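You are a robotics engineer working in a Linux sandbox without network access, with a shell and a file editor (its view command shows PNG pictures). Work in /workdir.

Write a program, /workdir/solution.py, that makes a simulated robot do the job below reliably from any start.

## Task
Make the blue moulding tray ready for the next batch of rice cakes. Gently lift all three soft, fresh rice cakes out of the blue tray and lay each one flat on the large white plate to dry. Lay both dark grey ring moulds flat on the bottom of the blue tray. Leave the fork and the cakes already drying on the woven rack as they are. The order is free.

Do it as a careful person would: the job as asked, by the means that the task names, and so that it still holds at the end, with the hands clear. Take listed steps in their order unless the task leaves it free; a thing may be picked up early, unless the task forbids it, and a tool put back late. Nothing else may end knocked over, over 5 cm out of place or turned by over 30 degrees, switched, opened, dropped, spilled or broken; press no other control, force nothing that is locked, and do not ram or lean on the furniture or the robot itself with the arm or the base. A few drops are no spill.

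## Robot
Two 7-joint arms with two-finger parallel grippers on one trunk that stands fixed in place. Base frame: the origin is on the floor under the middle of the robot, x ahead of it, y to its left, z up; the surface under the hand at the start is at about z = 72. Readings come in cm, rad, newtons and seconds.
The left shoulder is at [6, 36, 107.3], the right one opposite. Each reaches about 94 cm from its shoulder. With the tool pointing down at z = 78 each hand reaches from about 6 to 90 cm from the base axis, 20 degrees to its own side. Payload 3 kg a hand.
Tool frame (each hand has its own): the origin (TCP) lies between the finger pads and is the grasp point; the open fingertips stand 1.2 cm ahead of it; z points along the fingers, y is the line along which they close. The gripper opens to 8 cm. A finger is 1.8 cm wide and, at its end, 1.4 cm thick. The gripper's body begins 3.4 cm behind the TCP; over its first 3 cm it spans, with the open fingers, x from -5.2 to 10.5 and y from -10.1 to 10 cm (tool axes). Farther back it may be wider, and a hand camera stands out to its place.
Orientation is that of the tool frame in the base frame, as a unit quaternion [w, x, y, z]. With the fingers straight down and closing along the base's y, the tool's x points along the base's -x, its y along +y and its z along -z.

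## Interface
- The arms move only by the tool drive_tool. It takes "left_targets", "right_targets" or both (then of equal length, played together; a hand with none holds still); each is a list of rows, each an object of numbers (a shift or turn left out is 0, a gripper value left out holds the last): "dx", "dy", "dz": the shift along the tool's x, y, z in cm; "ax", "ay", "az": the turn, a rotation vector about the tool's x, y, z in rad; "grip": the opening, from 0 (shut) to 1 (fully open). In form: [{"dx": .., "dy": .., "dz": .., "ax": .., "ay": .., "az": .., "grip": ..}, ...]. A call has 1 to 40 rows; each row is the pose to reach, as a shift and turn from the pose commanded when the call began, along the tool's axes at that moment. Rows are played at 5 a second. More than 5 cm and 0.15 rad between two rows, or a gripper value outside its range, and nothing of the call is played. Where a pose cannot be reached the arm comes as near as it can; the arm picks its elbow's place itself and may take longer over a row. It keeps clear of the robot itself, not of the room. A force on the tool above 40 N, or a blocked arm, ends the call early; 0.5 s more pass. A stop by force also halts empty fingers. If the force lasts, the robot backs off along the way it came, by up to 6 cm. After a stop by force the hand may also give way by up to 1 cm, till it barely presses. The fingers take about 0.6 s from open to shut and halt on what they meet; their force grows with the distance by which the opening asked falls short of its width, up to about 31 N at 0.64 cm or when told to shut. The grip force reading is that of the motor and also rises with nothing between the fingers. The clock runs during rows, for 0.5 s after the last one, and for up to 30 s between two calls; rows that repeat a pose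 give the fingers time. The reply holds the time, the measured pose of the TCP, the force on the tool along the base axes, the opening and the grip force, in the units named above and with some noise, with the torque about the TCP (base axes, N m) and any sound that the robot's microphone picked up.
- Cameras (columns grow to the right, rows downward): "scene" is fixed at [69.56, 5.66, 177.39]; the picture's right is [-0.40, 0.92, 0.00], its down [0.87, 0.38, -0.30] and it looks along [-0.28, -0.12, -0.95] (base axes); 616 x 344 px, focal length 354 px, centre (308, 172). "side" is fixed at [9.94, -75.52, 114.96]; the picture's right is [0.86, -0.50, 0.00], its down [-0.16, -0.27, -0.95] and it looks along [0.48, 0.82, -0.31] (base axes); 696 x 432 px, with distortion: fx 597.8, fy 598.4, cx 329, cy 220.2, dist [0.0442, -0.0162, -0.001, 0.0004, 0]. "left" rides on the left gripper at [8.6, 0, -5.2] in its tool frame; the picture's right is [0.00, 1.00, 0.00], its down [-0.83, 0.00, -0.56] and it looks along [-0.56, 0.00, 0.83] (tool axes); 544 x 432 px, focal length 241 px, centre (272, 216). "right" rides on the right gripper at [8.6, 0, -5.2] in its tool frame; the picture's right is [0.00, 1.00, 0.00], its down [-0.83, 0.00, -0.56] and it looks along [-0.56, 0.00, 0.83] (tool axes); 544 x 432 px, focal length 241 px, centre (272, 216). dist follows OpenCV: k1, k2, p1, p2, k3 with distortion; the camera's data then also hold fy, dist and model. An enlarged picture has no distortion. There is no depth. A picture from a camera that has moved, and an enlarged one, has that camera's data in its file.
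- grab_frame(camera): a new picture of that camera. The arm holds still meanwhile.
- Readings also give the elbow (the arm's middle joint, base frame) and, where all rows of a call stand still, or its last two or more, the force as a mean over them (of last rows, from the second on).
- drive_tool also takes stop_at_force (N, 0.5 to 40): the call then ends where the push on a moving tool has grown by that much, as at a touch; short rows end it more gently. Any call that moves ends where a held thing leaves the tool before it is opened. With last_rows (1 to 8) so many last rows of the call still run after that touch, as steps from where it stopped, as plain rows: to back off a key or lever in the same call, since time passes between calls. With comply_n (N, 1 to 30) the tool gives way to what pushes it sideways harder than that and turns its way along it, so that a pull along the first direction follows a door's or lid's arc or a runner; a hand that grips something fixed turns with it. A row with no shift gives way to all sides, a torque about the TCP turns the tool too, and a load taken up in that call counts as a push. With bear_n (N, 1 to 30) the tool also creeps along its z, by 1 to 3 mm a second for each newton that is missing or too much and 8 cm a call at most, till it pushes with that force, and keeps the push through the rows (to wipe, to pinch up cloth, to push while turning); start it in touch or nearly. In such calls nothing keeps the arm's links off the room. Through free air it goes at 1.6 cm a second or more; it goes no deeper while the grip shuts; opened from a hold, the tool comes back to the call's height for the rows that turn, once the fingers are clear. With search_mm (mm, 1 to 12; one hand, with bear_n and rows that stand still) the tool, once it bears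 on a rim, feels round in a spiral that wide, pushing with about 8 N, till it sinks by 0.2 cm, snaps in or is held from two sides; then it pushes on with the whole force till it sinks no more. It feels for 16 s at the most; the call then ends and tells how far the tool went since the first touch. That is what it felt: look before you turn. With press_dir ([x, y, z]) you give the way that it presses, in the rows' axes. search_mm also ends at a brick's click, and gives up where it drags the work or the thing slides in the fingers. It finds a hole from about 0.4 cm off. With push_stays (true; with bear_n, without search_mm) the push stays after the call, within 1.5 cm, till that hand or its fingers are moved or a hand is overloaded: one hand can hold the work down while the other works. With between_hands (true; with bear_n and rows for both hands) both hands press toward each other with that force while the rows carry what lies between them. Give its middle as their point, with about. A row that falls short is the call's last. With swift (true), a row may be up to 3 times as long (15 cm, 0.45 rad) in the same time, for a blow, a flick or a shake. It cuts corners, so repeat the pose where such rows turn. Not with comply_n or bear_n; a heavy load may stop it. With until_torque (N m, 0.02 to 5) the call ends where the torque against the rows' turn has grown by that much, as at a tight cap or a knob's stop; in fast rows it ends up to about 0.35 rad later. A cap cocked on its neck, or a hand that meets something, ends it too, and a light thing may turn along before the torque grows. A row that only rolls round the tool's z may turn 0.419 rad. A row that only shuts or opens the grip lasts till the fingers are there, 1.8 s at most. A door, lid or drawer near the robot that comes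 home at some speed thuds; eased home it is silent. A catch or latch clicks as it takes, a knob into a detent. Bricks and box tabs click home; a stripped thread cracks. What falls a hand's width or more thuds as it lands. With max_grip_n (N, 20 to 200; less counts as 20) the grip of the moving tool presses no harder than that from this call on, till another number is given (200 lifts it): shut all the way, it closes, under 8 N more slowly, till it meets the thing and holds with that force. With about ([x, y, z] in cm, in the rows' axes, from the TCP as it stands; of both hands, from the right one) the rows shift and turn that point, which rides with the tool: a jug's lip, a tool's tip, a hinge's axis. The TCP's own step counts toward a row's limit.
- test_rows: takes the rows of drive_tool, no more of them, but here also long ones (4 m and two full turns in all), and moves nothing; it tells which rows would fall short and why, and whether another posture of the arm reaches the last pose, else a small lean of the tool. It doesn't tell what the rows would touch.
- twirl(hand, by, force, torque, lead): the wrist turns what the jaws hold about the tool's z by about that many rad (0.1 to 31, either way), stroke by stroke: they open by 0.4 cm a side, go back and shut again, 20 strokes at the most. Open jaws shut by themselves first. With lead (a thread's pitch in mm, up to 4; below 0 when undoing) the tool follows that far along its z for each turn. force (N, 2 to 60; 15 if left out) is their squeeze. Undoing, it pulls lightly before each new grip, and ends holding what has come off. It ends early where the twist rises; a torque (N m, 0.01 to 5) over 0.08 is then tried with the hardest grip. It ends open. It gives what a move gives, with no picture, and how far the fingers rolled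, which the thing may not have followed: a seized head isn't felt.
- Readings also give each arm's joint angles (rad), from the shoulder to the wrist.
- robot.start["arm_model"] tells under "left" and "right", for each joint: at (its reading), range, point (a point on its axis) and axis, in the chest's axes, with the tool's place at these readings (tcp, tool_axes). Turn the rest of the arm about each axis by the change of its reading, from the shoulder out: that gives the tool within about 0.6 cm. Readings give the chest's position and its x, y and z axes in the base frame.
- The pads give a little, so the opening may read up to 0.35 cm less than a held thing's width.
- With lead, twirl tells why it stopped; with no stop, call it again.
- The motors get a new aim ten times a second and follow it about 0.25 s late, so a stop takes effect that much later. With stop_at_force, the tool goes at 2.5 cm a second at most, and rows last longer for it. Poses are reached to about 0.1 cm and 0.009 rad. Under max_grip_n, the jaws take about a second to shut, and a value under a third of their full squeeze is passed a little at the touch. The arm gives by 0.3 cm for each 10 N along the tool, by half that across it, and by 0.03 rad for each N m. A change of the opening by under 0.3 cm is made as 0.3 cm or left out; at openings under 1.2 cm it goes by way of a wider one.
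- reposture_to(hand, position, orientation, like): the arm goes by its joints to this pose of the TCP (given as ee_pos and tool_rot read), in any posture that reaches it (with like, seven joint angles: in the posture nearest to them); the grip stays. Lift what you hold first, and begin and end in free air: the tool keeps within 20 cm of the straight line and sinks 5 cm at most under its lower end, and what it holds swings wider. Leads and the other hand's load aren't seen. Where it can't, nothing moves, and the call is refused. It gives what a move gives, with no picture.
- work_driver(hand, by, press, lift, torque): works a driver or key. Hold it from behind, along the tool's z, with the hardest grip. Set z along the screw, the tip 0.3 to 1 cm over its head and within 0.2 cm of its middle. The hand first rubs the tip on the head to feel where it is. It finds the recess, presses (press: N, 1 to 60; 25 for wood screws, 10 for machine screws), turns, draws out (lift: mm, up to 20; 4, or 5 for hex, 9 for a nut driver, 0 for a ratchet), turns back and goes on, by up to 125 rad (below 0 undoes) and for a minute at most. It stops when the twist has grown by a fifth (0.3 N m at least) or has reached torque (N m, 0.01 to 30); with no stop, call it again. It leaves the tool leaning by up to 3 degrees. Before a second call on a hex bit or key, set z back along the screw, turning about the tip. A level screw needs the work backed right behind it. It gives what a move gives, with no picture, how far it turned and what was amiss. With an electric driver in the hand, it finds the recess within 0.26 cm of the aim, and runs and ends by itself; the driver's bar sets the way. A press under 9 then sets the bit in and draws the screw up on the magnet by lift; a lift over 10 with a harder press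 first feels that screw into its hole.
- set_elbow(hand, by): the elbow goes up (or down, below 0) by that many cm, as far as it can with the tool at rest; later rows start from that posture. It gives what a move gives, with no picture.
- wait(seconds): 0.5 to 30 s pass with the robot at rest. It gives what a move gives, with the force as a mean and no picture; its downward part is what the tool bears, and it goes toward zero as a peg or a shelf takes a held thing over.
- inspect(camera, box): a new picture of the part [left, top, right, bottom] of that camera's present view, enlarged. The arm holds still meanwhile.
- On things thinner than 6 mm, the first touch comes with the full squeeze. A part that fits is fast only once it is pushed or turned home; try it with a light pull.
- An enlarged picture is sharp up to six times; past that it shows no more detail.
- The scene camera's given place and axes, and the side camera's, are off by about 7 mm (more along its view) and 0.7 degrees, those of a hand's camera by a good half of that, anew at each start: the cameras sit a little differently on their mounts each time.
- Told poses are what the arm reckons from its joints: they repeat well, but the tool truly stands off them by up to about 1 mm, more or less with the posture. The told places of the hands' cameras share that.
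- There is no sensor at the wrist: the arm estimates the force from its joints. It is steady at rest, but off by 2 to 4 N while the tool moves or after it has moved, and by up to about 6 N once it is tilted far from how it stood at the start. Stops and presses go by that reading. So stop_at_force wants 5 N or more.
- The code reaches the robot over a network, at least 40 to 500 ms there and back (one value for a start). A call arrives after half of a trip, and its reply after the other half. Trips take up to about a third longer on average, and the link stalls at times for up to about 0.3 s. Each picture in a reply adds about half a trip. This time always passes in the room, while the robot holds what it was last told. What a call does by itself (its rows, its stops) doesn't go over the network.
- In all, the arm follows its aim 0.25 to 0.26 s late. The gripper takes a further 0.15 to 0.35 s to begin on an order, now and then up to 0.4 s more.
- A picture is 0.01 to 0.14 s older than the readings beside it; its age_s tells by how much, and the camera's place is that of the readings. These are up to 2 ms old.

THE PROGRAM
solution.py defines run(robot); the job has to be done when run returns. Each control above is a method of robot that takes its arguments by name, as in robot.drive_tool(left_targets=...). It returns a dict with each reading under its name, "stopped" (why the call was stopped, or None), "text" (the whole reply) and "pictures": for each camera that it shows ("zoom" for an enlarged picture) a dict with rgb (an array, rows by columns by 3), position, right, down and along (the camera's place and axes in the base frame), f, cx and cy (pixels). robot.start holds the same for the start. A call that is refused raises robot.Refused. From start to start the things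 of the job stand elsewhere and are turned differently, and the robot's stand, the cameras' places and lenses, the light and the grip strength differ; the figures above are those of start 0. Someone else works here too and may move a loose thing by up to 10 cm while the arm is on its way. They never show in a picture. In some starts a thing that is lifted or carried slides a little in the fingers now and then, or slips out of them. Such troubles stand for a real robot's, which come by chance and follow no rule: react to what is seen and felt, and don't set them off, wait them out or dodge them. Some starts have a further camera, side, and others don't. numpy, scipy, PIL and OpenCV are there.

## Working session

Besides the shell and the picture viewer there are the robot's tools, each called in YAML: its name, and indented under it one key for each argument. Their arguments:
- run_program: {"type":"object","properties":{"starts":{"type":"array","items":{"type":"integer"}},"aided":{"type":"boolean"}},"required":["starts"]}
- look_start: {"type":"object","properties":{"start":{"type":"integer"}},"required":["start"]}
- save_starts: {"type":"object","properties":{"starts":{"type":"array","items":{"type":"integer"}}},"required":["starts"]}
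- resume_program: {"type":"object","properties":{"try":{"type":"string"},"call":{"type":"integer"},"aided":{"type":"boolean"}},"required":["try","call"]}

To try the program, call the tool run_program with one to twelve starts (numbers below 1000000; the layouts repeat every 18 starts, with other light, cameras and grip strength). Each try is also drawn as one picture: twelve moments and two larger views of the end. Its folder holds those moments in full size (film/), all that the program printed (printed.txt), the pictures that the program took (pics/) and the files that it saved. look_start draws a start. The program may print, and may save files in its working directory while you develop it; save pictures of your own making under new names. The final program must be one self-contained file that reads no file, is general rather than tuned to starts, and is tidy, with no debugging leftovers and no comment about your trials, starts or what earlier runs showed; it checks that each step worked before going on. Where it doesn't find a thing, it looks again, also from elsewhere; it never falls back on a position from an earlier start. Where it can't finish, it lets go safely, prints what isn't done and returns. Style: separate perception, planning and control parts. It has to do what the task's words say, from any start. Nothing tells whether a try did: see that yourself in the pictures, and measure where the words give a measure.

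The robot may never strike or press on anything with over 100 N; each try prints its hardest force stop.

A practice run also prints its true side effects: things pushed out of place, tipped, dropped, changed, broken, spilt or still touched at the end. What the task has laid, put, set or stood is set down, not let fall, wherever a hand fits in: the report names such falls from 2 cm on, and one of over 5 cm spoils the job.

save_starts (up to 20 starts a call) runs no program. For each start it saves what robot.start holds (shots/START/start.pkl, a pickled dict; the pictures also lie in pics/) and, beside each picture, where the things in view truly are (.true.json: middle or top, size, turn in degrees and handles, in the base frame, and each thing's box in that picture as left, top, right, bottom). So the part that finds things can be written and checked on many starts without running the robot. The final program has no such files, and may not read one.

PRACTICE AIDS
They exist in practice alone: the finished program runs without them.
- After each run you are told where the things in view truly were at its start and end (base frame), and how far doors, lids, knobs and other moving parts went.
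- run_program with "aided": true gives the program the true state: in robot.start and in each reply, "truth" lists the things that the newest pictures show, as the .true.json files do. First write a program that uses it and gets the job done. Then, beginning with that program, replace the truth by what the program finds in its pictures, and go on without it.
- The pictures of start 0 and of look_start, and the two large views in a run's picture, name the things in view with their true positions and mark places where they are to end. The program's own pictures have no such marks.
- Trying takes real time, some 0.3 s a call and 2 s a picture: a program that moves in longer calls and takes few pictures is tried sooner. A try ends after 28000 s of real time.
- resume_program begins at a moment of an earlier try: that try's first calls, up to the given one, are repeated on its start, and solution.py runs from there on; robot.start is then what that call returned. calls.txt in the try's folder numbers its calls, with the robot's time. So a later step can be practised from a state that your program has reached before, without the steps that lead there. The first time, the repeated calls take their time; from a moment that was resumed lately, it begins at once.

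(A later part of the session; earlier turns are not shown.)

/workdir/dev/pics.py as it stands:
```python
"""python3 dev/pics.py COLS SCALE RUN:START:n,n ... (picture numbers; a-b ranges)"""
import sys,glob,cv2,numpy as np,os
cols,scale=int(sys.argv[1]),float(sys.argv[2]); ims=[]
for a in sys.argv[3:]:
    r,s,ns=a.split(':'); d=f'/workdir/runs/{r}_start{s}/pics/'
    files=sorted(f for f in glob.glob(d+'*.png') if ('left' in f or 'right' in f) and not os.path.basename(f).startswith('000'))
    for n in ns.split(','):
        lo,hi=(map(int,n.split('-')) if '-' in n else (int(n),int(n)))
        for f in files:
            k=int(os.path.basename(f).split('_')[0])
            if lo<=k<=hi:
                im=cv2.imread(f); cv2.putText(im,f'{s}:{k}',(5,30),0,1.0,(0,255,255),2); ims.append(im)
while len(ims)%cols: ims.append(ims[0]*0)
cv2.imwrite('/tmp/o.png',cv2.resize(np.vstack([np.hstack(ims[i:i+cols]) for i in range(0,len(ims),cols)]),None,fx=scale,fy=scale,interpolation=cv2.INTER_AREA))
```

View /tmp/o.png

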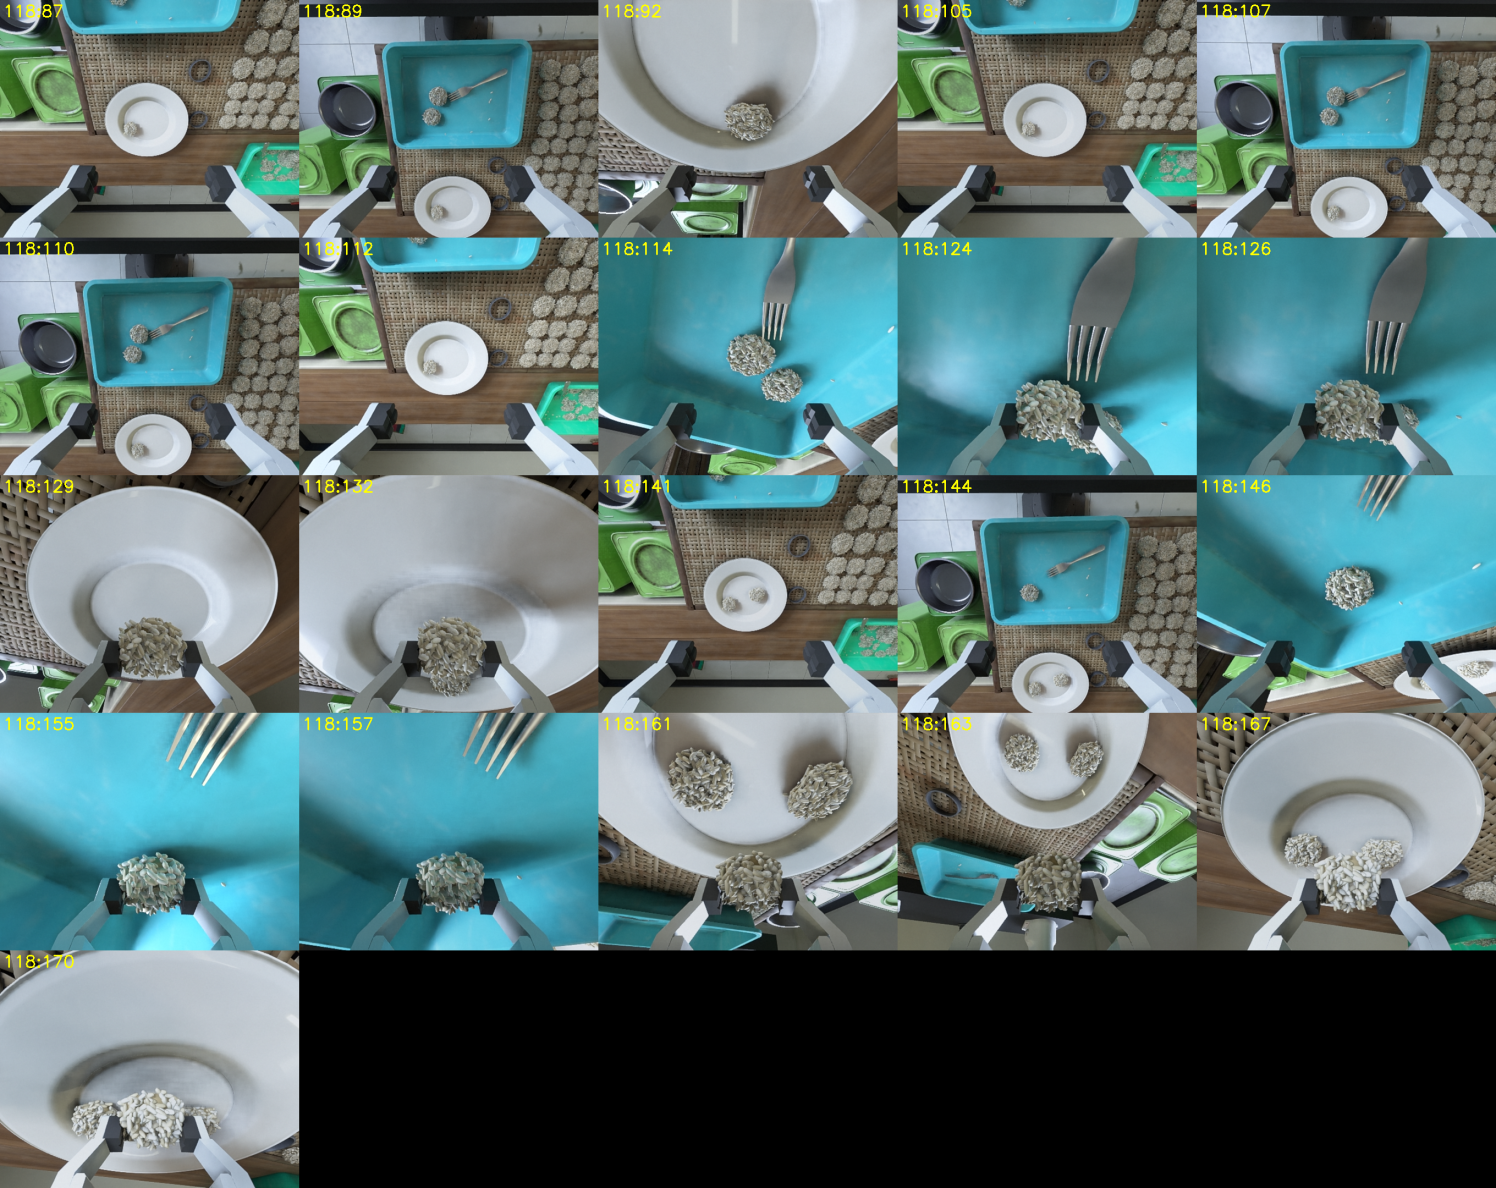

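```bash
cd /workdir && python3 dev/pics.py 5 0.55 035:118:1-74
```

```text
(no output)
```

View /tmp/o.png

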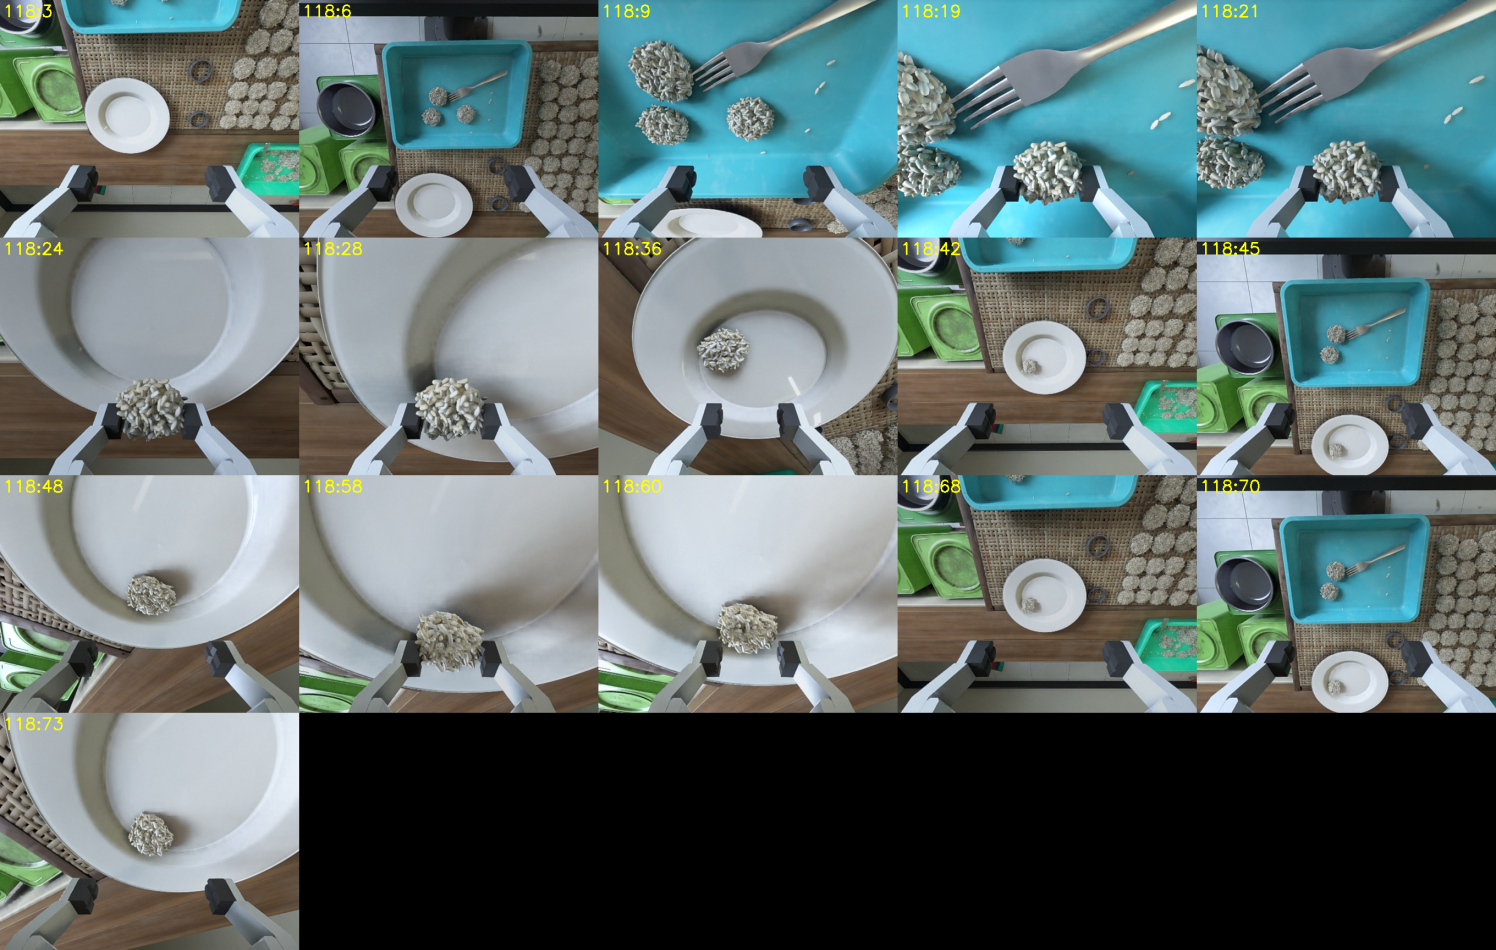

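```bash
cd /workdir && md5sum solution.py && cat src/a_head.py src/b_perception.py
```

```text
10fd03ac2adefa59be60c05a4cce24ae  solution.py
"""Move the three fresh rice cakes from the blue tray to the white plate, then lay the two
ring moulds in the tray.

Lengths are in cm, angles in rad, places in the robot's base frame. The parts are:
perception (pictures to things), planning (things to hand poses), control (hand poses to
robot calls) and the job, which surveys, moves one thing and surveys again till all is done.
"""
from contextlib import suppress
from dataclasses import dataclass, field, replace
from itertools import combinations, product

import cv2
import numpy as np
from scipy.optimize import minimize
from scipy.spatial.transform import Rotation


@dataclass(frozen=True)
class Kind:
    """A kind of thing to be moved. Its outline shows at the height of its waist. Approach and
    release are openings of the hand; gap is the room left under the fingers as they let go."""
    name: str
    count: int
    destination: str
    radius: float
    height: float
    waist: float
    approach: float
    release: float
    gap: float


CAKE = Kind("rice cake", 3, "plate", radius=2.5, height=1.7, waist=0.65,
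            approach=6.4, release=5.3, gap=0.5)
RING = Kind("ring mould", 2, "tray", radius=2.95, height=1.2, waist=0.6,
            approach=7.4, release=7.0, gap=0.2)
RING_WALL = 0.35
# A cake is too soft to be felt, so it is held by a set opening that only just carries it,
# and by narrower ones in later attempts.
CAKE_HOLDS = (4.05, 3.9, 3.6)

# What the things lie on.
RACK_Z = 72.0
PLATE_RADIUS, PLATE_WELL, PLATE_SHOULDER = 13.55, 6.7, 8.8
PLATE_FLOOR_Z, PLATE_SHOULDER_Z, PLATE_RIM_Z = 72.8, 74.25, 74.8
TRAY_HALF, TRAY_CORNER = np.array([18.15, 14.0]), 3.0
TRAY_FLOOR_Z, TRAY_RIM_Z = 72.35, 77.25
TRAY_RIM_WIDTH, TRAY_WALL_INSET = 1.3, 3.2

# The robot. The hand's measures are in its tool frame.
SIDES = {"left": 1, "right": -1}
SHOULDER = np.array([6.0, 36.0, 107.3])
WRIST_REACH, WRIST_BACK, WRIST_ASIDE = (26.0, 71.3), 20.73, 8.8
WRIST_TURN, WRIST_TURN_MIDDLE = 2.65, np.pi / 4
FULL_OPENING = 8.0
CAMERA_PLACE = np.array([8.645, 0.0, -5.22])
CAMERA_AXES = np.array([[0.0, 1.0, 0.0], [-0.8271, 0.0, -0.562], [-0.562, 0.0, 0.8271]])


class StepFailed(Exception):
    """A step did not have its effect. The job looks again and goes on from what it sees."""


class NoRoom(StepFailed):
    """There is no place to lay a thing down."""


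def unit(angle):
    return np.stack([np.cos(angle), np.sin(angle)], -1)


def circle(count):
    return unit(np.arange(count) * 2 * np.pi / count)


def grid(centre, half, step):
    ticks = np.arange(-half, half + step / 2, step)
    return np.stack(np.meshgrid(centre[0] + ticks, centre[1] + ticks, indexing="ij"), -1)


def at_height(xy, z):
    xy = np.asarray(xy, float)
    return np.concatenate([xy, np.broadcast_to(z, xy.shape[:-1])[..., None]], -1)


def distance(a, b):
    """Horizontal distance."""
    return np.linalg.norm(np.asarray(a)[..., :2] - np.asarray(b)[..., :2], axis=-1)


@dataclass
class Tray:
    xy: np.ndarray
    yaw: float
    rim_z = TRAY_RIM_Z
    floor_inset = TRAY_WALL_INSET

    @property
    def axes(self):
        return np.array([unit(self.yaw), unit(self.yaw + np.pi / 2)])

    def inset(self, xy):
        """How far points lie inside the outer edge (below 0: outside)."""
        beyond = np.abs((np.asarray(xy) - self.xy) @ self.axes.T) - (TRAY_HALF - TRAY_CORNER)
        return (TRAY_CORNER - np.linalg.norm(np.maximum(beyond, 0), axis=-1)
                - np.minimum(beyond.max(-1), 0))

    def height(self, xy):
        return np.interp(self.inset(xy), [TRAY_RIM_WIDTH, TRAY_WALL_INSET],
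                         [TRAY_RIM_Z, TRAY_FLOOR_Z])

    def outline(self):
        """Points along the four straight outer edges, and their outward normals."""
        points, normals = [], []
        for axis, sign in product((0, 1), (1, -1)):
            length = TRAY_HALF[1 - axis] - TRAY_CORNER
            for along in np.arange(-length, length, 0.7):
                normals.append(sign * self.axes[axis])
                points.append(self.xy + normals[-1] * TRAY_HALF[axis]
                              + along * self.axes[1 - axis])
        return np.array(points), np.array(normals)


@dataclass
class Plate:
    xy: np.ndarray
    rim_z = PLATE_RIM_Z
    floor_inset = PLATE_RADIUS - PLATE_WELL

    def inset(self, xy):
        """How far points lie inside the outer edge (below 0: outside)."""
        return PLATE_RADIUS - distance(xy, self.xy)

    def height(self, xy):
        return np.interp(distance(xy, self.xy), [PLATE_WELL, PLATE_SHOULDER, PLATE_RADIUS],
                         [PLATE_FLOOR_Z, PLATE_SHOULDER_Z, PLATE_RIM_Z])


@dataclass(eq=False)
class Thing:
    """A cake or a ring on a support ("tray", "plate" or "rack"), whose height there is ground.
    Its match is the share of its outline that was seen."""
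    kind: Kind
    support: str
    xy: np.ndarray
    ground: float
    match: float = 0.0

    def among(self, things):
        """Whether one of these things lies at the same place."""
        return any(distance(self.xy, other.xy) < 2 for other in things)


@dataclass
class Scene:
    """What is known of the work place. Dishes are the tray and the plate, by name. To be left
    alone are the clutter in the tray (its top points) and the drying cakes (their middles)."""
    dishes: dict = field(default_factory=dict)
    things: list = field(default_factory=list)
    clutter: np.ndarray = field(default_factory=lambda: np.zeros((0, 3)))
    drying: list = field(default_factory=list)

    def of_kind(self, kind):
        return [thing for thing in self.things if thing.kind is kind]

    def on(self, support):
        return [thing for thing in self.things if thing.support == support]

    def without(self, thing):
        return replace(self, things=[other for other in self.things if other is not thing])

    def ground(self, support, xy):
        return RACK_Z if support == "rack" else float(self.dishes[support].height(xy))

    def add(self, things):
        """Take in newly seen things; each replaces what was known at its place."""
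        self.things = things + [old for old in self.things if not old.among(things)]

    def keep_best_seen(self):
        """Keep no more things of each kind than there are."""
        self.things = [thing for kind in (CAKE, RING) for thing in
                       sorted(self.of_kind(kind), key=lambda thing: -thing.match)[:kind.count]]

    def trim_drying(self):
        """No drying cake lies where one of the things does."""
        self.drying = [place for place in self.drying if all(
            distance(place, thing.xy) > thing.kind.radius + 1.5 for thing in self.things)]

    def clear(self, support):
        self.things = [thing for thing in self.things if thing.support != support]
        if support == "tray":
            self.clutter = self.clutter[:0]


# ---------------------------------------------------------------------------- perception

OUTLINE_BLUR = 0.6


def blur(image, sigma):
    return cv2.GaussianBlur(image.astype(np.float32), (0, 0), sigma)


def disc(radius, step):
    return cv2.getStructuringElement(cv2.MORPH_ELLIPSE, (2 * round(radius / step) + 1,) * 2)


def lookup(image, pixels):
    """Interpolated values of an image at pixel places given in an array of rows by columns."""
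    return cv2.remap(image, (pixels - 0.5).astype(np.float32), None, cv2.INTER_LINEAR)


def tool_pixels(picture, points, mount_error):
    """Where points of the tool frame show in a hand camera's picture."""
    local = (points - CAMERA_PLACE - mount_error) @ CAMERA_AXES.T
    return picture["f"] * local[..., :2] / local[..., 2:] + [picture["cx"], picture["cy"]]


def measure_mount_error(picture, opening):
    """How far the camera truly sits from its told place, from the outline of the dark finger
    pads. Gives the shift in the tool frame and the quality of the match."""
    inner, outer = opening / 2 + 0.05, opening / 2 + 0.94
    shoulder, front, back, low, high = opening / 2 + 0.82, 0.88, -0.82, 0.93, -0.59
    edges = np.array([[(front, outer, low), (front, outer, high)],
                      [(front, shoulder, high), (back, shoulder, high)],
                      [(front, inner, low), (front, outer, low)],
                      [(back, shoulder, high), (back, inner, high)]])
    edges = np.concatenate([edges, edges * [1, -1, 1]])
    pads = np.repeat([[front, opening / 2 + 0.5, high], [front, -opening / 2 - 0.5, high]], 4, 0)
    ends = tool_pixels(picture, edges, 0)
    normals = (ends[:, 1] - ends[:, 0])[:, ::-1] * [-1, 1]
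    normals /= np.linalg.norm(normals, axis=1, keepdims=True)
    normals *= np.sign(((ends[:, 0] - tool_pixels(picture, pads, 0)) * normals).sum(1))[:, None]
    shares = np.linspace(0.12, 0.88, 10)[:, None]
    points = (edges[:, :1] + shares * (edges[:, 1:] - edges[:, :1])).reshape(-1, 3)
    normals = np.repeat(normals, len(shares), 0)
    light = np.log(blur(picture["rgb"].max(2), 0.8) + 10)

    def match(shifts, gap, gain):
        pixels = tool_pixels(picture, points, shifts[:, None])
        rise = lookup(light, pixels + gap * normals) - lookup(light, pixels - gap * normals)
        return np.tanh(gain * rise).mean(1)

    ticks = np.arange(-1.4, 1.41, 0.1)
    shifts = np.array(list(product(ticks, ticks, ticks)))
    rough = shifts[np.argmax(match(shifts, 2.5, 2.0))]
    fine = minimize(lambda shift: -match(shift[None], 1.2, 0.7)[0], rough, method="Nelder-Mead",
                    options={"initial_simplex": rough + 0.04 * np.eye(4, 3), "xatol": 0.003})
    return fine.x, -fine.fun


class View:
    """A hand camera's picture, as feature images that are read at points of the room."""

    def __init__(self, picture, mount_error, opening, holding=False):
        self.picture, self.mount_error = picture, mount_error
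        self.axes = np.array([picture["right"], picture["down"], picture["along"]], float)
        self.position = picture["position"] + (CAMERA_AXES @ mount_error) @ self.axes
        red, green, blue = np.moveaxis(np.log(blur(picture["rgb"], 1.0) + 12), 2, 0)
        self.light = np.log(blur(picture["rgb"].mean(2), 0.6) + 12)
        self.blue = np.minimum(green, blue) - red - 3 * np.maximum(green - blue - 0.08, 0)
        self.green = green - np.maximum(red, blue)
        self.cool = blue - red
        self.white = np.minimum(np.minimum(red, green), blue)
        self.uncovered = self._uncovered(opening, holding)

    def _uncovered(self, opening, holding):
        """The part of the picture that neither the hand nor its load hides."""
        mask = np.zeros(self.light.shape, np.uint8)
        mask[2:int(0.915 * len(mask)), 2:-2] = 1
        levels = [(1.3, 1.1, -0.2, 1.7), (-0.8, 1.1, -0.2, 1.8), (-3.5, 1.5, 0.6, 3.2)]
        solids = [[(x * half, side * (opening / 2 + y), z)
                   for z, half, *span in pair for x in (1, -1) for y in span]
                  for side in (1, -1) for pair in (levels[:2], levels[1:])]
        if holding:
            solids.append(np.concatenate([at_height(3.3 * circle(16), z) for z in (-0.7, 2.0)]))
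        for solid in solids:
            pixels = tool_pixels(self.picture, np.array(solid), self.mount_error)
            cv2.fillConvexPoly(mask, cv2.convexHull(np.round(pixels).astype(np.int32)), 0)
        return mask

    def pixels(self, points):
        local = (points - self.position) @ self.axes.T
        pixels = self.picture["f"] * local[..., :2] / np.maximum(local[..., 2:], 1e-3)
        return np.clip(pixels + [self.picture["cx"], self.picture["cy"]], 0, self.light.shape[::-1])

    def sees(self, points):
        """Which points of the room are in sight."""
        columns, rows = np.moveaxis(self.pixels(points).astype(int), -1, 0)
        return np.pad(self.uncovered, (0, 1))[rows, columns] > 0

    def read(self, feature, xy, z):
        """A feature's values at points (rows by columns) of height z, and which are in sight."""
        points = at_height(xy, z)
        return lookup(feature, self.pixels(points)), self.sees(points)

    def slant(self, xy, z):
        """Sideways run of the line of sight for each cm of height."""
        return (xy - self.position[:2]) / (self.position[2] - z)

    def footprint(self, half, step):
        """A grid over the piece of the work top that the camera looks at."""
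        ahead = self.axes[2] - 0.2 * self.axes[1]
        middle = self.position + ahead * (RACK_Z - self.position[2]) / ahead[2]
        return grid(middle[:2], half, step)

    def scale(self, xy, z):
        """Pixels for each cm at a place."""
        return self.picture["f"] / max((at_height(xy, z) - self.position) @ self.axes[2], 5.0)

    def grain(self, scale):
        """Feature image of rice grains: how much the light varies in the direction in which it
        varies least, so that the edges of shadows do not count."""
        down, across = np.gradient(blur(self.light, 0.05 * scale))
        a, b, c = (blur(term, 0.2 * scale) for term in (down ** 2, across ** 2, down * across))
        return scale * np.sqrt(np.maximum(a + b - np.hypot(a - b, 2 * c), 0))


def edge_offsets(view, feature, points, normals, z, reach, least):
    """Where the feature falls most steeply along each normal, and whether it falls by least.
    Also tells which of these lines are in sight."""
    steps = np.linspace(-reach, reach, 41)
    values, seen = view.read(feature, points[:, None] + steps[:, None] * normals[:, None], z)
    values = cv2.blur(values, (3, 1))
    fall = np.maximum(values[:, :-4] - values[:, 4:], 0)
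    near_peak = np.abs(np.arange(fall.shape[1]) - fall.argmax(1)[:, None]) <= 3
    weights = fall ** 2 * near_peak + 1e-12
    offsets = (weights * steps[2:-2]).sum(1) / weights.sum(1)
    seen = seen.all(1)
    return offsets, seen & (fall.max(1) > least), seen


def robust_solve(terms, offsets, found, tolerance, stiffness=0.01):
    """Least squares that ignores stray offsets. Gives the solution and the rows that agree."""
    weights = found.astype(float)
    damping = np.diag(np.broadcast_to(stiffness, terms.shape[1]))
    for scale in (8, 4, 2, 1.4, 1, 1):
        solution = np.linalg.solve(terms.T * weights @ terms + damping, terms.T * weights @ offsets)
        misses = offsets - terms @ solution
        weights = found / (1 + (misses / (scale * tolerance)) ** 2) ** 2
    return solution, found & (np.abs(misses) < 2 * tolerance)


def shifted(values, radius, count, step):
    """Copies of a map that hold the values found at this radius, one for each direction."""
    return np.array([np.roll(values, tuple(-np.round(radius * way / step).astype(int)), (0, 1))
                     for way in circle(count)])


def peaks(score, xy, least, spacing):
    """Places of the highest scores, best first, at least a spacing apart."""
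    score, places = score.copy(), []
    while score.max() > least:
        places.append(xy[np.unravel_index(score.argmax(), score.shape)])
        score[distance(xy, places[-1]) < spacing] = least
    return places


def track_tray(view, tray):
    """The tray's pose refined on its edges, or None if the edges in sight are not there."""
    for span in (1.5, 0.8):
        points, normals = tray.outline()
        offsets, found, seen = edge_offsets(view, view.blue, points, normals, TRAY_RIM_Z,
                                            span, 0.05)
        arms = points - tray.xy
        turn = (arms[:, 0] * normals[:, 1] - arms[:, 1] * normals[:, 0]) / 10
        rise = (view.slant(points, TRAY_RIM_Z) * normals).sum(1)
        change, agree = robust_solve(np.column_stack([normals, turn, rise]), offsets, found, 0.15,
                                     [2.0, 2.0, 2.0, 5.0])
        if agree.sum() < max(0.6 * seen.sum(), 8):
            return None
        tray = Tray(tray.xy + change[:2], tray.yaw + change[2] / 10)
    return tray


def find_tray(view):
    """The tray: a blue rectangle of the right size, wholly in sight."""
    step = 0.3
    xy = view.footprint(50, step)
    blue, seen = view.read(view.blue, xy, TRAY_RIM_Z)
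    mask = cv2.morphologyEx(((blue > 0.3) & seen).astype(np.uint8), cv2.MORPH_OPEN, np.ones((3, 3)))
    count, labels, stats, _ = cv2.connectedComponentsWithStats(mask)
    if count < 2:
        return None
    patch = xy[labels == 1 + stats[1:, cv2.CC_STAT_AREA].argmax()].astype(np.float32)
    centre, size, degrees = cv2.minAreaRect(patch)
    if np.abs(np.sort(size)[::-1] - 2 * TRAY_HALF).max() > 2.5:
        return None
    return track_tray(view, Tray(np.array(centre), np.radians(degrees + 90 * (size[1] > size[0]))))


def track_plate(view, plate):
    """The plate's place refined on its outline, or None if the outline is not there."""
    normals = circle(96)
    for span in (1.5, 1.0):
        points = plate.xy + PLATE_RADIUS * normals
        offsets, found, seen = edge_offsets(view, view.white, points, normals, PLATE_RIM_Z,
                                            span, 0.06)
        rise = (view.slant(points, PLATE_RIM_Z) * normals).sum(1)
        change, agree = robust_solve(np.column_stack([normals, rise]), offsets, found, 0.2,
                                     [0.3, 0.3, 0.5])
        if agree.sum() < max(0.6 * seen.sum(), 20) or abs(change[2]) > 1.2:
            return None
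        plate = Plate(plate.xy + change[:2])
    return plate


def find_plate(view):
    """The plate: a disc of the right size that is whiter than what lies round it."""
    step = 0.5
    xy = view.footprint(60, step)
    white, seen = view.read(view.white, xy, PLATE_RIM_Z)
    inner, outer = (shifted(white, PLATE_RADIUS + d, 48, step) for d in (-0.9, 0.9))
    both = np.logical_and(*(shifted(seen, PLATE_RADIUS + d, 48, step) for d in (-0.9, 0.9)))
    score = (np.tanh((inner - outer) / 0.3) * both).sum(0) / np.maximum(both.sum(0), 22)
    plates = (track_plate(view, Plate(place)) for place in peaks(score, xy, 0.5, 4)[:3])
    return next(filter(None, plates), None)


FIND_DISH = {"tray": find_tray, "plate": find_plate}


def support_map(view, scene, support, step):
    """A grid over a support, the height of its ground, and the cells that show that support."""
    if support == "rack":
        xy, ground = view.footprint(min(50, 1.6 * (view.position[2] - RACK_Z)), step), RACK_Z
    else:
        centre = scene.dishes[support].xy
        xy, ground = grid(centre, 22, step), scene.ground(support, centre)
    level = ground + 0.7
    shows = view.sees(at_height(xy, level))
    for name, dish in scene.dishes.items():
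        inset = dish.inset(xy - view.slant(xy, level) * (dish.rim_z - level))
        shows &= inset > 0.7 if name == support else (inset < -0.3) | (support == "tray")
    return xy, ground, shows


def cake_feature(view, support, place, z):
    """The feature in which rice stands out from this support, and by how much at least."""
    scale = view.scale(place, z)
    if support == "tray":
        return -view.blue, 0.3
    if support == "plate":
        return np.log(view.grain(scale) + 0.02) - 6 * blur(view.cool, 0.15 * scale), 1.2
    evenly_light = cv2.morphologyEx(view.light, cv2.MORPH_OPEN, disc(0.9, 1 / scale))
    return blur(view.cool + 0.25 * evenly_light, 0.15 * scale), 0.2


def ring_feature(view, support):
    """The feature in which a ring stands out from this support, and by how much at least."""
    if support == "tray":
        return -view.blue, 0.12
    if support == "plate":
        return -view.white, 0.3
    return view.cool, 0.05


def refine(view, scene, kind, support, xy):
    """A thing measured on its outline near a place, or None if no such outline is there."""
    level = scene.ground(support, xy) + kind.waist
    if kind is CAKE:
        feature, contrast = cake_feature(view, support, xy, level)
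        half_height, least, enough = 0.35, 0.12 * contrast, 0.6
    else:
        feature, contrast = ring_feature(view, support)
        half_height, least, enough = RING.height / 2, 0.4 * contrast, 0.45
    normals = circle(48)
    oval = unit(2 * np.arctan2(normals[:, 1], normals[:, 0]))
    terms = np.column_stack([normals, np.ones(len(normals)), oval])
    for span in (1.0, 0.7, 0.7):
        smear = half_height * np.abs(normals @ view.slant(xy, level))
        points = xy + (kind.radius + smear)[:, None] * normals
        offsets, found, _ = edge_offsets(view, feature, points, normals, level, span, least)
        change, agree = robust_solve(terms, offsets, found, 0.18, [0.1, 0.1, 0.3, 2.0, 2.0])
        xy = xy + change[:2]
    if agree.mean() < enough:
        return None
    return Thing(kind, support, xy, scene.ground(support, xy), agree.mean())


def cake_places(view, scene, support):
    """Middles of discs of rice. In a dish they stand out from the whole of it; on the patchy
    weave of the rack only from what lies next to them."""
    step = 0.2
    xy, ground, shows = support_map(view, scene, support, step)
    if not shows.any():
        return []
    feature, contrast = cake_feature(view, support, xy[shows].mean(0), ground)
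    values = view.read(feature, xy, ground + CAKE.waist)[0]
    if support != "rack":
        rice = blur(shows & (values > np.percentile(values[shows], 35) + contrast), 0.25 / step)
        depth = step * cv2.distanceTransform((rice > 0.5).astype(np.uint8), cv2.DIST_L2, 5)
        return peaks(np.where(depth < 4.5, blur(depth, 0.3 / step), 0), xy, 1.4, 3.6)
    radii = CAKE.radius - 0.6, CAKE.radius + 0.7
    inner, outer = (shifted(values, radius, 24, step) for radius in radii)
    both = np.logical_and(*(shifted(shows, radius, 24, step) for radius in radii))
    falls = np.clip((np.minimum(inner, blur(values, 3)) - outer) / contrast, -0.5, 1)
    score = shows * (falls * both).sum(0) / np.maximum(both.sum(0), 14)
    return peaks(blur(score, 1), xy, 0.48, 4)


def ring_places(view, scene, support):
    """Middles of grey circles that differ from the support both inside and outside."""
    step = 0.2
    xy, ground, shows = support_map(view, scene, support, step)
    feature, contrast = ring_feature(view, support)
    level = ground + RING.waist
    values = blur(view.read(feature, xy, level)[0], 0.6)
    shows &= view.read(view.green, xy, level)[0] < 0.12
    radius = RING.radius - RING_WALL / 2
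    wall, inner, outer = (shifted(values, radius + d, 20, step) for d in (0, -1.1, 1.1))
    standing_out = np.where(shifted(shows, radius, 20, step), wall - np.maximum(inner, outer), 0)
    return peaks(np.sort(standing_out, axis=0)[5:12].mean(0), xy, contrast, 4)


def find_things(view, scene, kind, support):
    """The things of one kind that a view shows on a support, the best seen first."""
    places = (cake_places if kind is CAKE else ring_places)(view, scene, support)
    candidates = filter(None, (refine(view, scene, kind, support, place) for place in places))
    things = []
    for thing in sorted(candidates, key=lambda thing: -thing.match):
        if all(distance(thing.xy, other.xy) > 1.4 * kind.radius for other in things):
            things.append(thing)
    return things


def find_clutter(view, scene):
    """Top points of what else lies in the tray: the fork, but not loose grains."""
    step = 0.25
    xy, ground, shows = support_map(view, scene, "tray", step)
    blue = view.read(view.blue, xy, ground + 0.6)[0]
    mask = shows & (blue < 0.75 * cv2.morphologyEx(blue, cv2.MORPH_CLOSE, np.ones((17, 17))))
    for thing in scene.things:
        mask &= distance(xy, thing.xy) > thing.kind.radius + OUTLINE_BLUR
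    _, labels, stats, _ = cv2.connectedComponentsWithStats(mask.astype(np.uint8))
    mask &= stats[labels, cv2.CC_STAT_AREA] * step ** 2 > 3.5
    return at_height(xy[mask], ground + 1.5)


def observe(view, scene, support, kinds):
    """Add what a view shows on a support to the scene. Gives the things seen."""
    things = [thing for kind in kinds for thing in find_things(view, scene, kind, support)]
    scene.add(things)
    if support == "tray":
        out_of_sight = scene.clutter[~view.sees(scene.clutter)]
        scene.clutter = np.concatenate([find_clutter(view, scene), out_of_sight])
    return things


def read_scene(views):
    """The scene that some views show. Where they differ on a dish, the nearer view counts."""
    scene = Scene()
    for name, find in FIND_DISH.items():
        sightings = {distance(view.position, dish.xy): dish
                     for view, dish in zip(views, map(find, views)) if dish}
        if sightings:
            scene.dishes[name] = sightings[min(sightings)]
    for name, dish in scene.dishes.items():
        for view in sorted(views, key=lambda view: -distance(view.position, dish.xy)):
            observe(view, scene, name, (CAKE, RING))
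    rings = [ring for view in views for ring in find_things(view, scene, RING, "rack")]
    for ring in sorted(rings, key=lambda ring: ring.match):
        scene.add([ring])
    scene.keep_best_seen()
    scene.drying = [place for view in views for place in cake_places(view, scene, "rack")]
    scene.trim_drying()
    return scene


def add_stray_cakes(views, scene, drying):
    """Add fresh cakes that have fallen onto the rack on the way from the tray to the plate.
    Drying holds the middles of the cakes that were on the rack at the outset."""
    way = np.linspace(scene.dishes["tray"].xy, scene.dishes["plate"].xy, 20)
    strays = [cake for view in views for cake in find_things(view, scene, CAKE, "rack")
              if distance(way, cake.xy).min() < PLATE_RADIUS + CAKE.radius
              and all(distance(place, cake.xy) > CAKE.radius for place in drying)]
    for cake in sorted(strays, key=lambda cake: -cake.match):
        if len(scene.of_kind(CAKE)) < CAKE.count and not cake.among(scene.things):
            scene.add([cake])
    scene.trim_drying()


def missing(scene):
    """The names of what the job needs and the scene lacks."""
    return ([name for name in FIND_DISH if name not in scene.dishes]
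            + [kind.name for kind in (CAKE, RING) if len(scene.of_kind(kind)) < kind.count])


def tray_stays(view, tray):
    """Whether, seen from close by, the blue ends where the tray's edge should be."""
    step = 0.5
    xy = grid(view.position, 22, step)
    blue, seen = view.read(view.blue, xy, TRAY_RIM_Z)
    slant = view.slant(xy, TRAY_RIM_Z)
    margin = 0.7 + 0.4 * np.linalg.norm(slant, axis=-1)
    at_rim, at_floor = tray.inset(xy), tray.inset(xy + slant * (TRAY_RIM_Z - TRAY_FLOOR_Z))
    lacking = (at_rim > margin) & (at_floor < TRAY_WALL_INSET) & (blue < 0.15)
    excess = (at_rim < -margin) & (at_floor < 0) & (blue > 0.3)
    LOG("tray_stays", (seen & lacking).sum() * step ** 2, (seen & excess).sum() * step ** 2)  # DEV
    return (seen & (lacking | excess)).sum() * step ** 2 < 8


def plate_stays(view, plate):
    """Whether, seen from close by, the plate's outline is about where it should be."""
    seen = track_plate(view, plate)
    return seen is not None and distance(seen.xy, plate.xy) < 1.4


DISH_STAYS = {"tray": tray_stays, "plate": plate_stays}


def held_patch(view, feature, rows, columns):
    """The part of a feature image round the top of a cake between the fingers."""
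    column, row = tool_pixels(view.picture, np.array([0.4, 0, 0.1]), view.mount_error).astype(int)
    return feature[row - rows:row + rows, column - columns:column + columns]


def shows_rice(view):
    """Whether grains of rice fill the space between the fingers."""
    grain = view.grain(view.picture["f"] / np.linalg.norm(CAMERA_PLACE))
    LOG("grain", round(float(np.percentile(held_patch(view, grain, 20, 30), 25)), 2))  # DEV
    return np.percentile(held_patch(view, grain, 20, 30), 25) > 0.3


def shows_underside(view):
    """Whether a held cake is upside down. Its top is lumpy, while its underside is flat, with
    thin white grains in a tan ground."""
    fine, lumps, light, cool = (held_patch(view, feature, 20, 30).ravel() for feature in (
        view.light - blur(view.light, 1.5), blur(view.light, 3) - blur(view.light, 6),
        view.light - blur(view.light, 3), view.cool - blur(view.cool, 3)))
    LOG("under", round(float(fine.std() / lumps.std() * np.corrcoef(light, cool)[0, 1]), 2))  # DEV
    return fine.std() / lumps.std() * np.corrcoef(light, cool)[0, 1] > 1.4


def cake_slide(before, after):
    """How far the pattern of grains between the fingers has slid from one view to the next."""
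    likeness = cv2.matchTemplate(held_patch(after, blur(after.light, 1.0), 50, 45),
                                 held_patch(before, blur(before.light, 1.0), 20, 30),
                                 cv2.TM_CCOEFF_NORMED)
    shift = np.unravel_index(likeness.argmax(), likeness.shape) - np.array(likeness.shape) // 2
    pixels_per_cm = before.picture["f"] * CAMERA_PLACE[0] / (CAMERA_PLACE @ CAMERA_PLACE)
    LOG("NCC", round(float(likeness.max()), 2), shift)  # DEV
    return np.linalg.norm(shift) / pixels_per_cm
```

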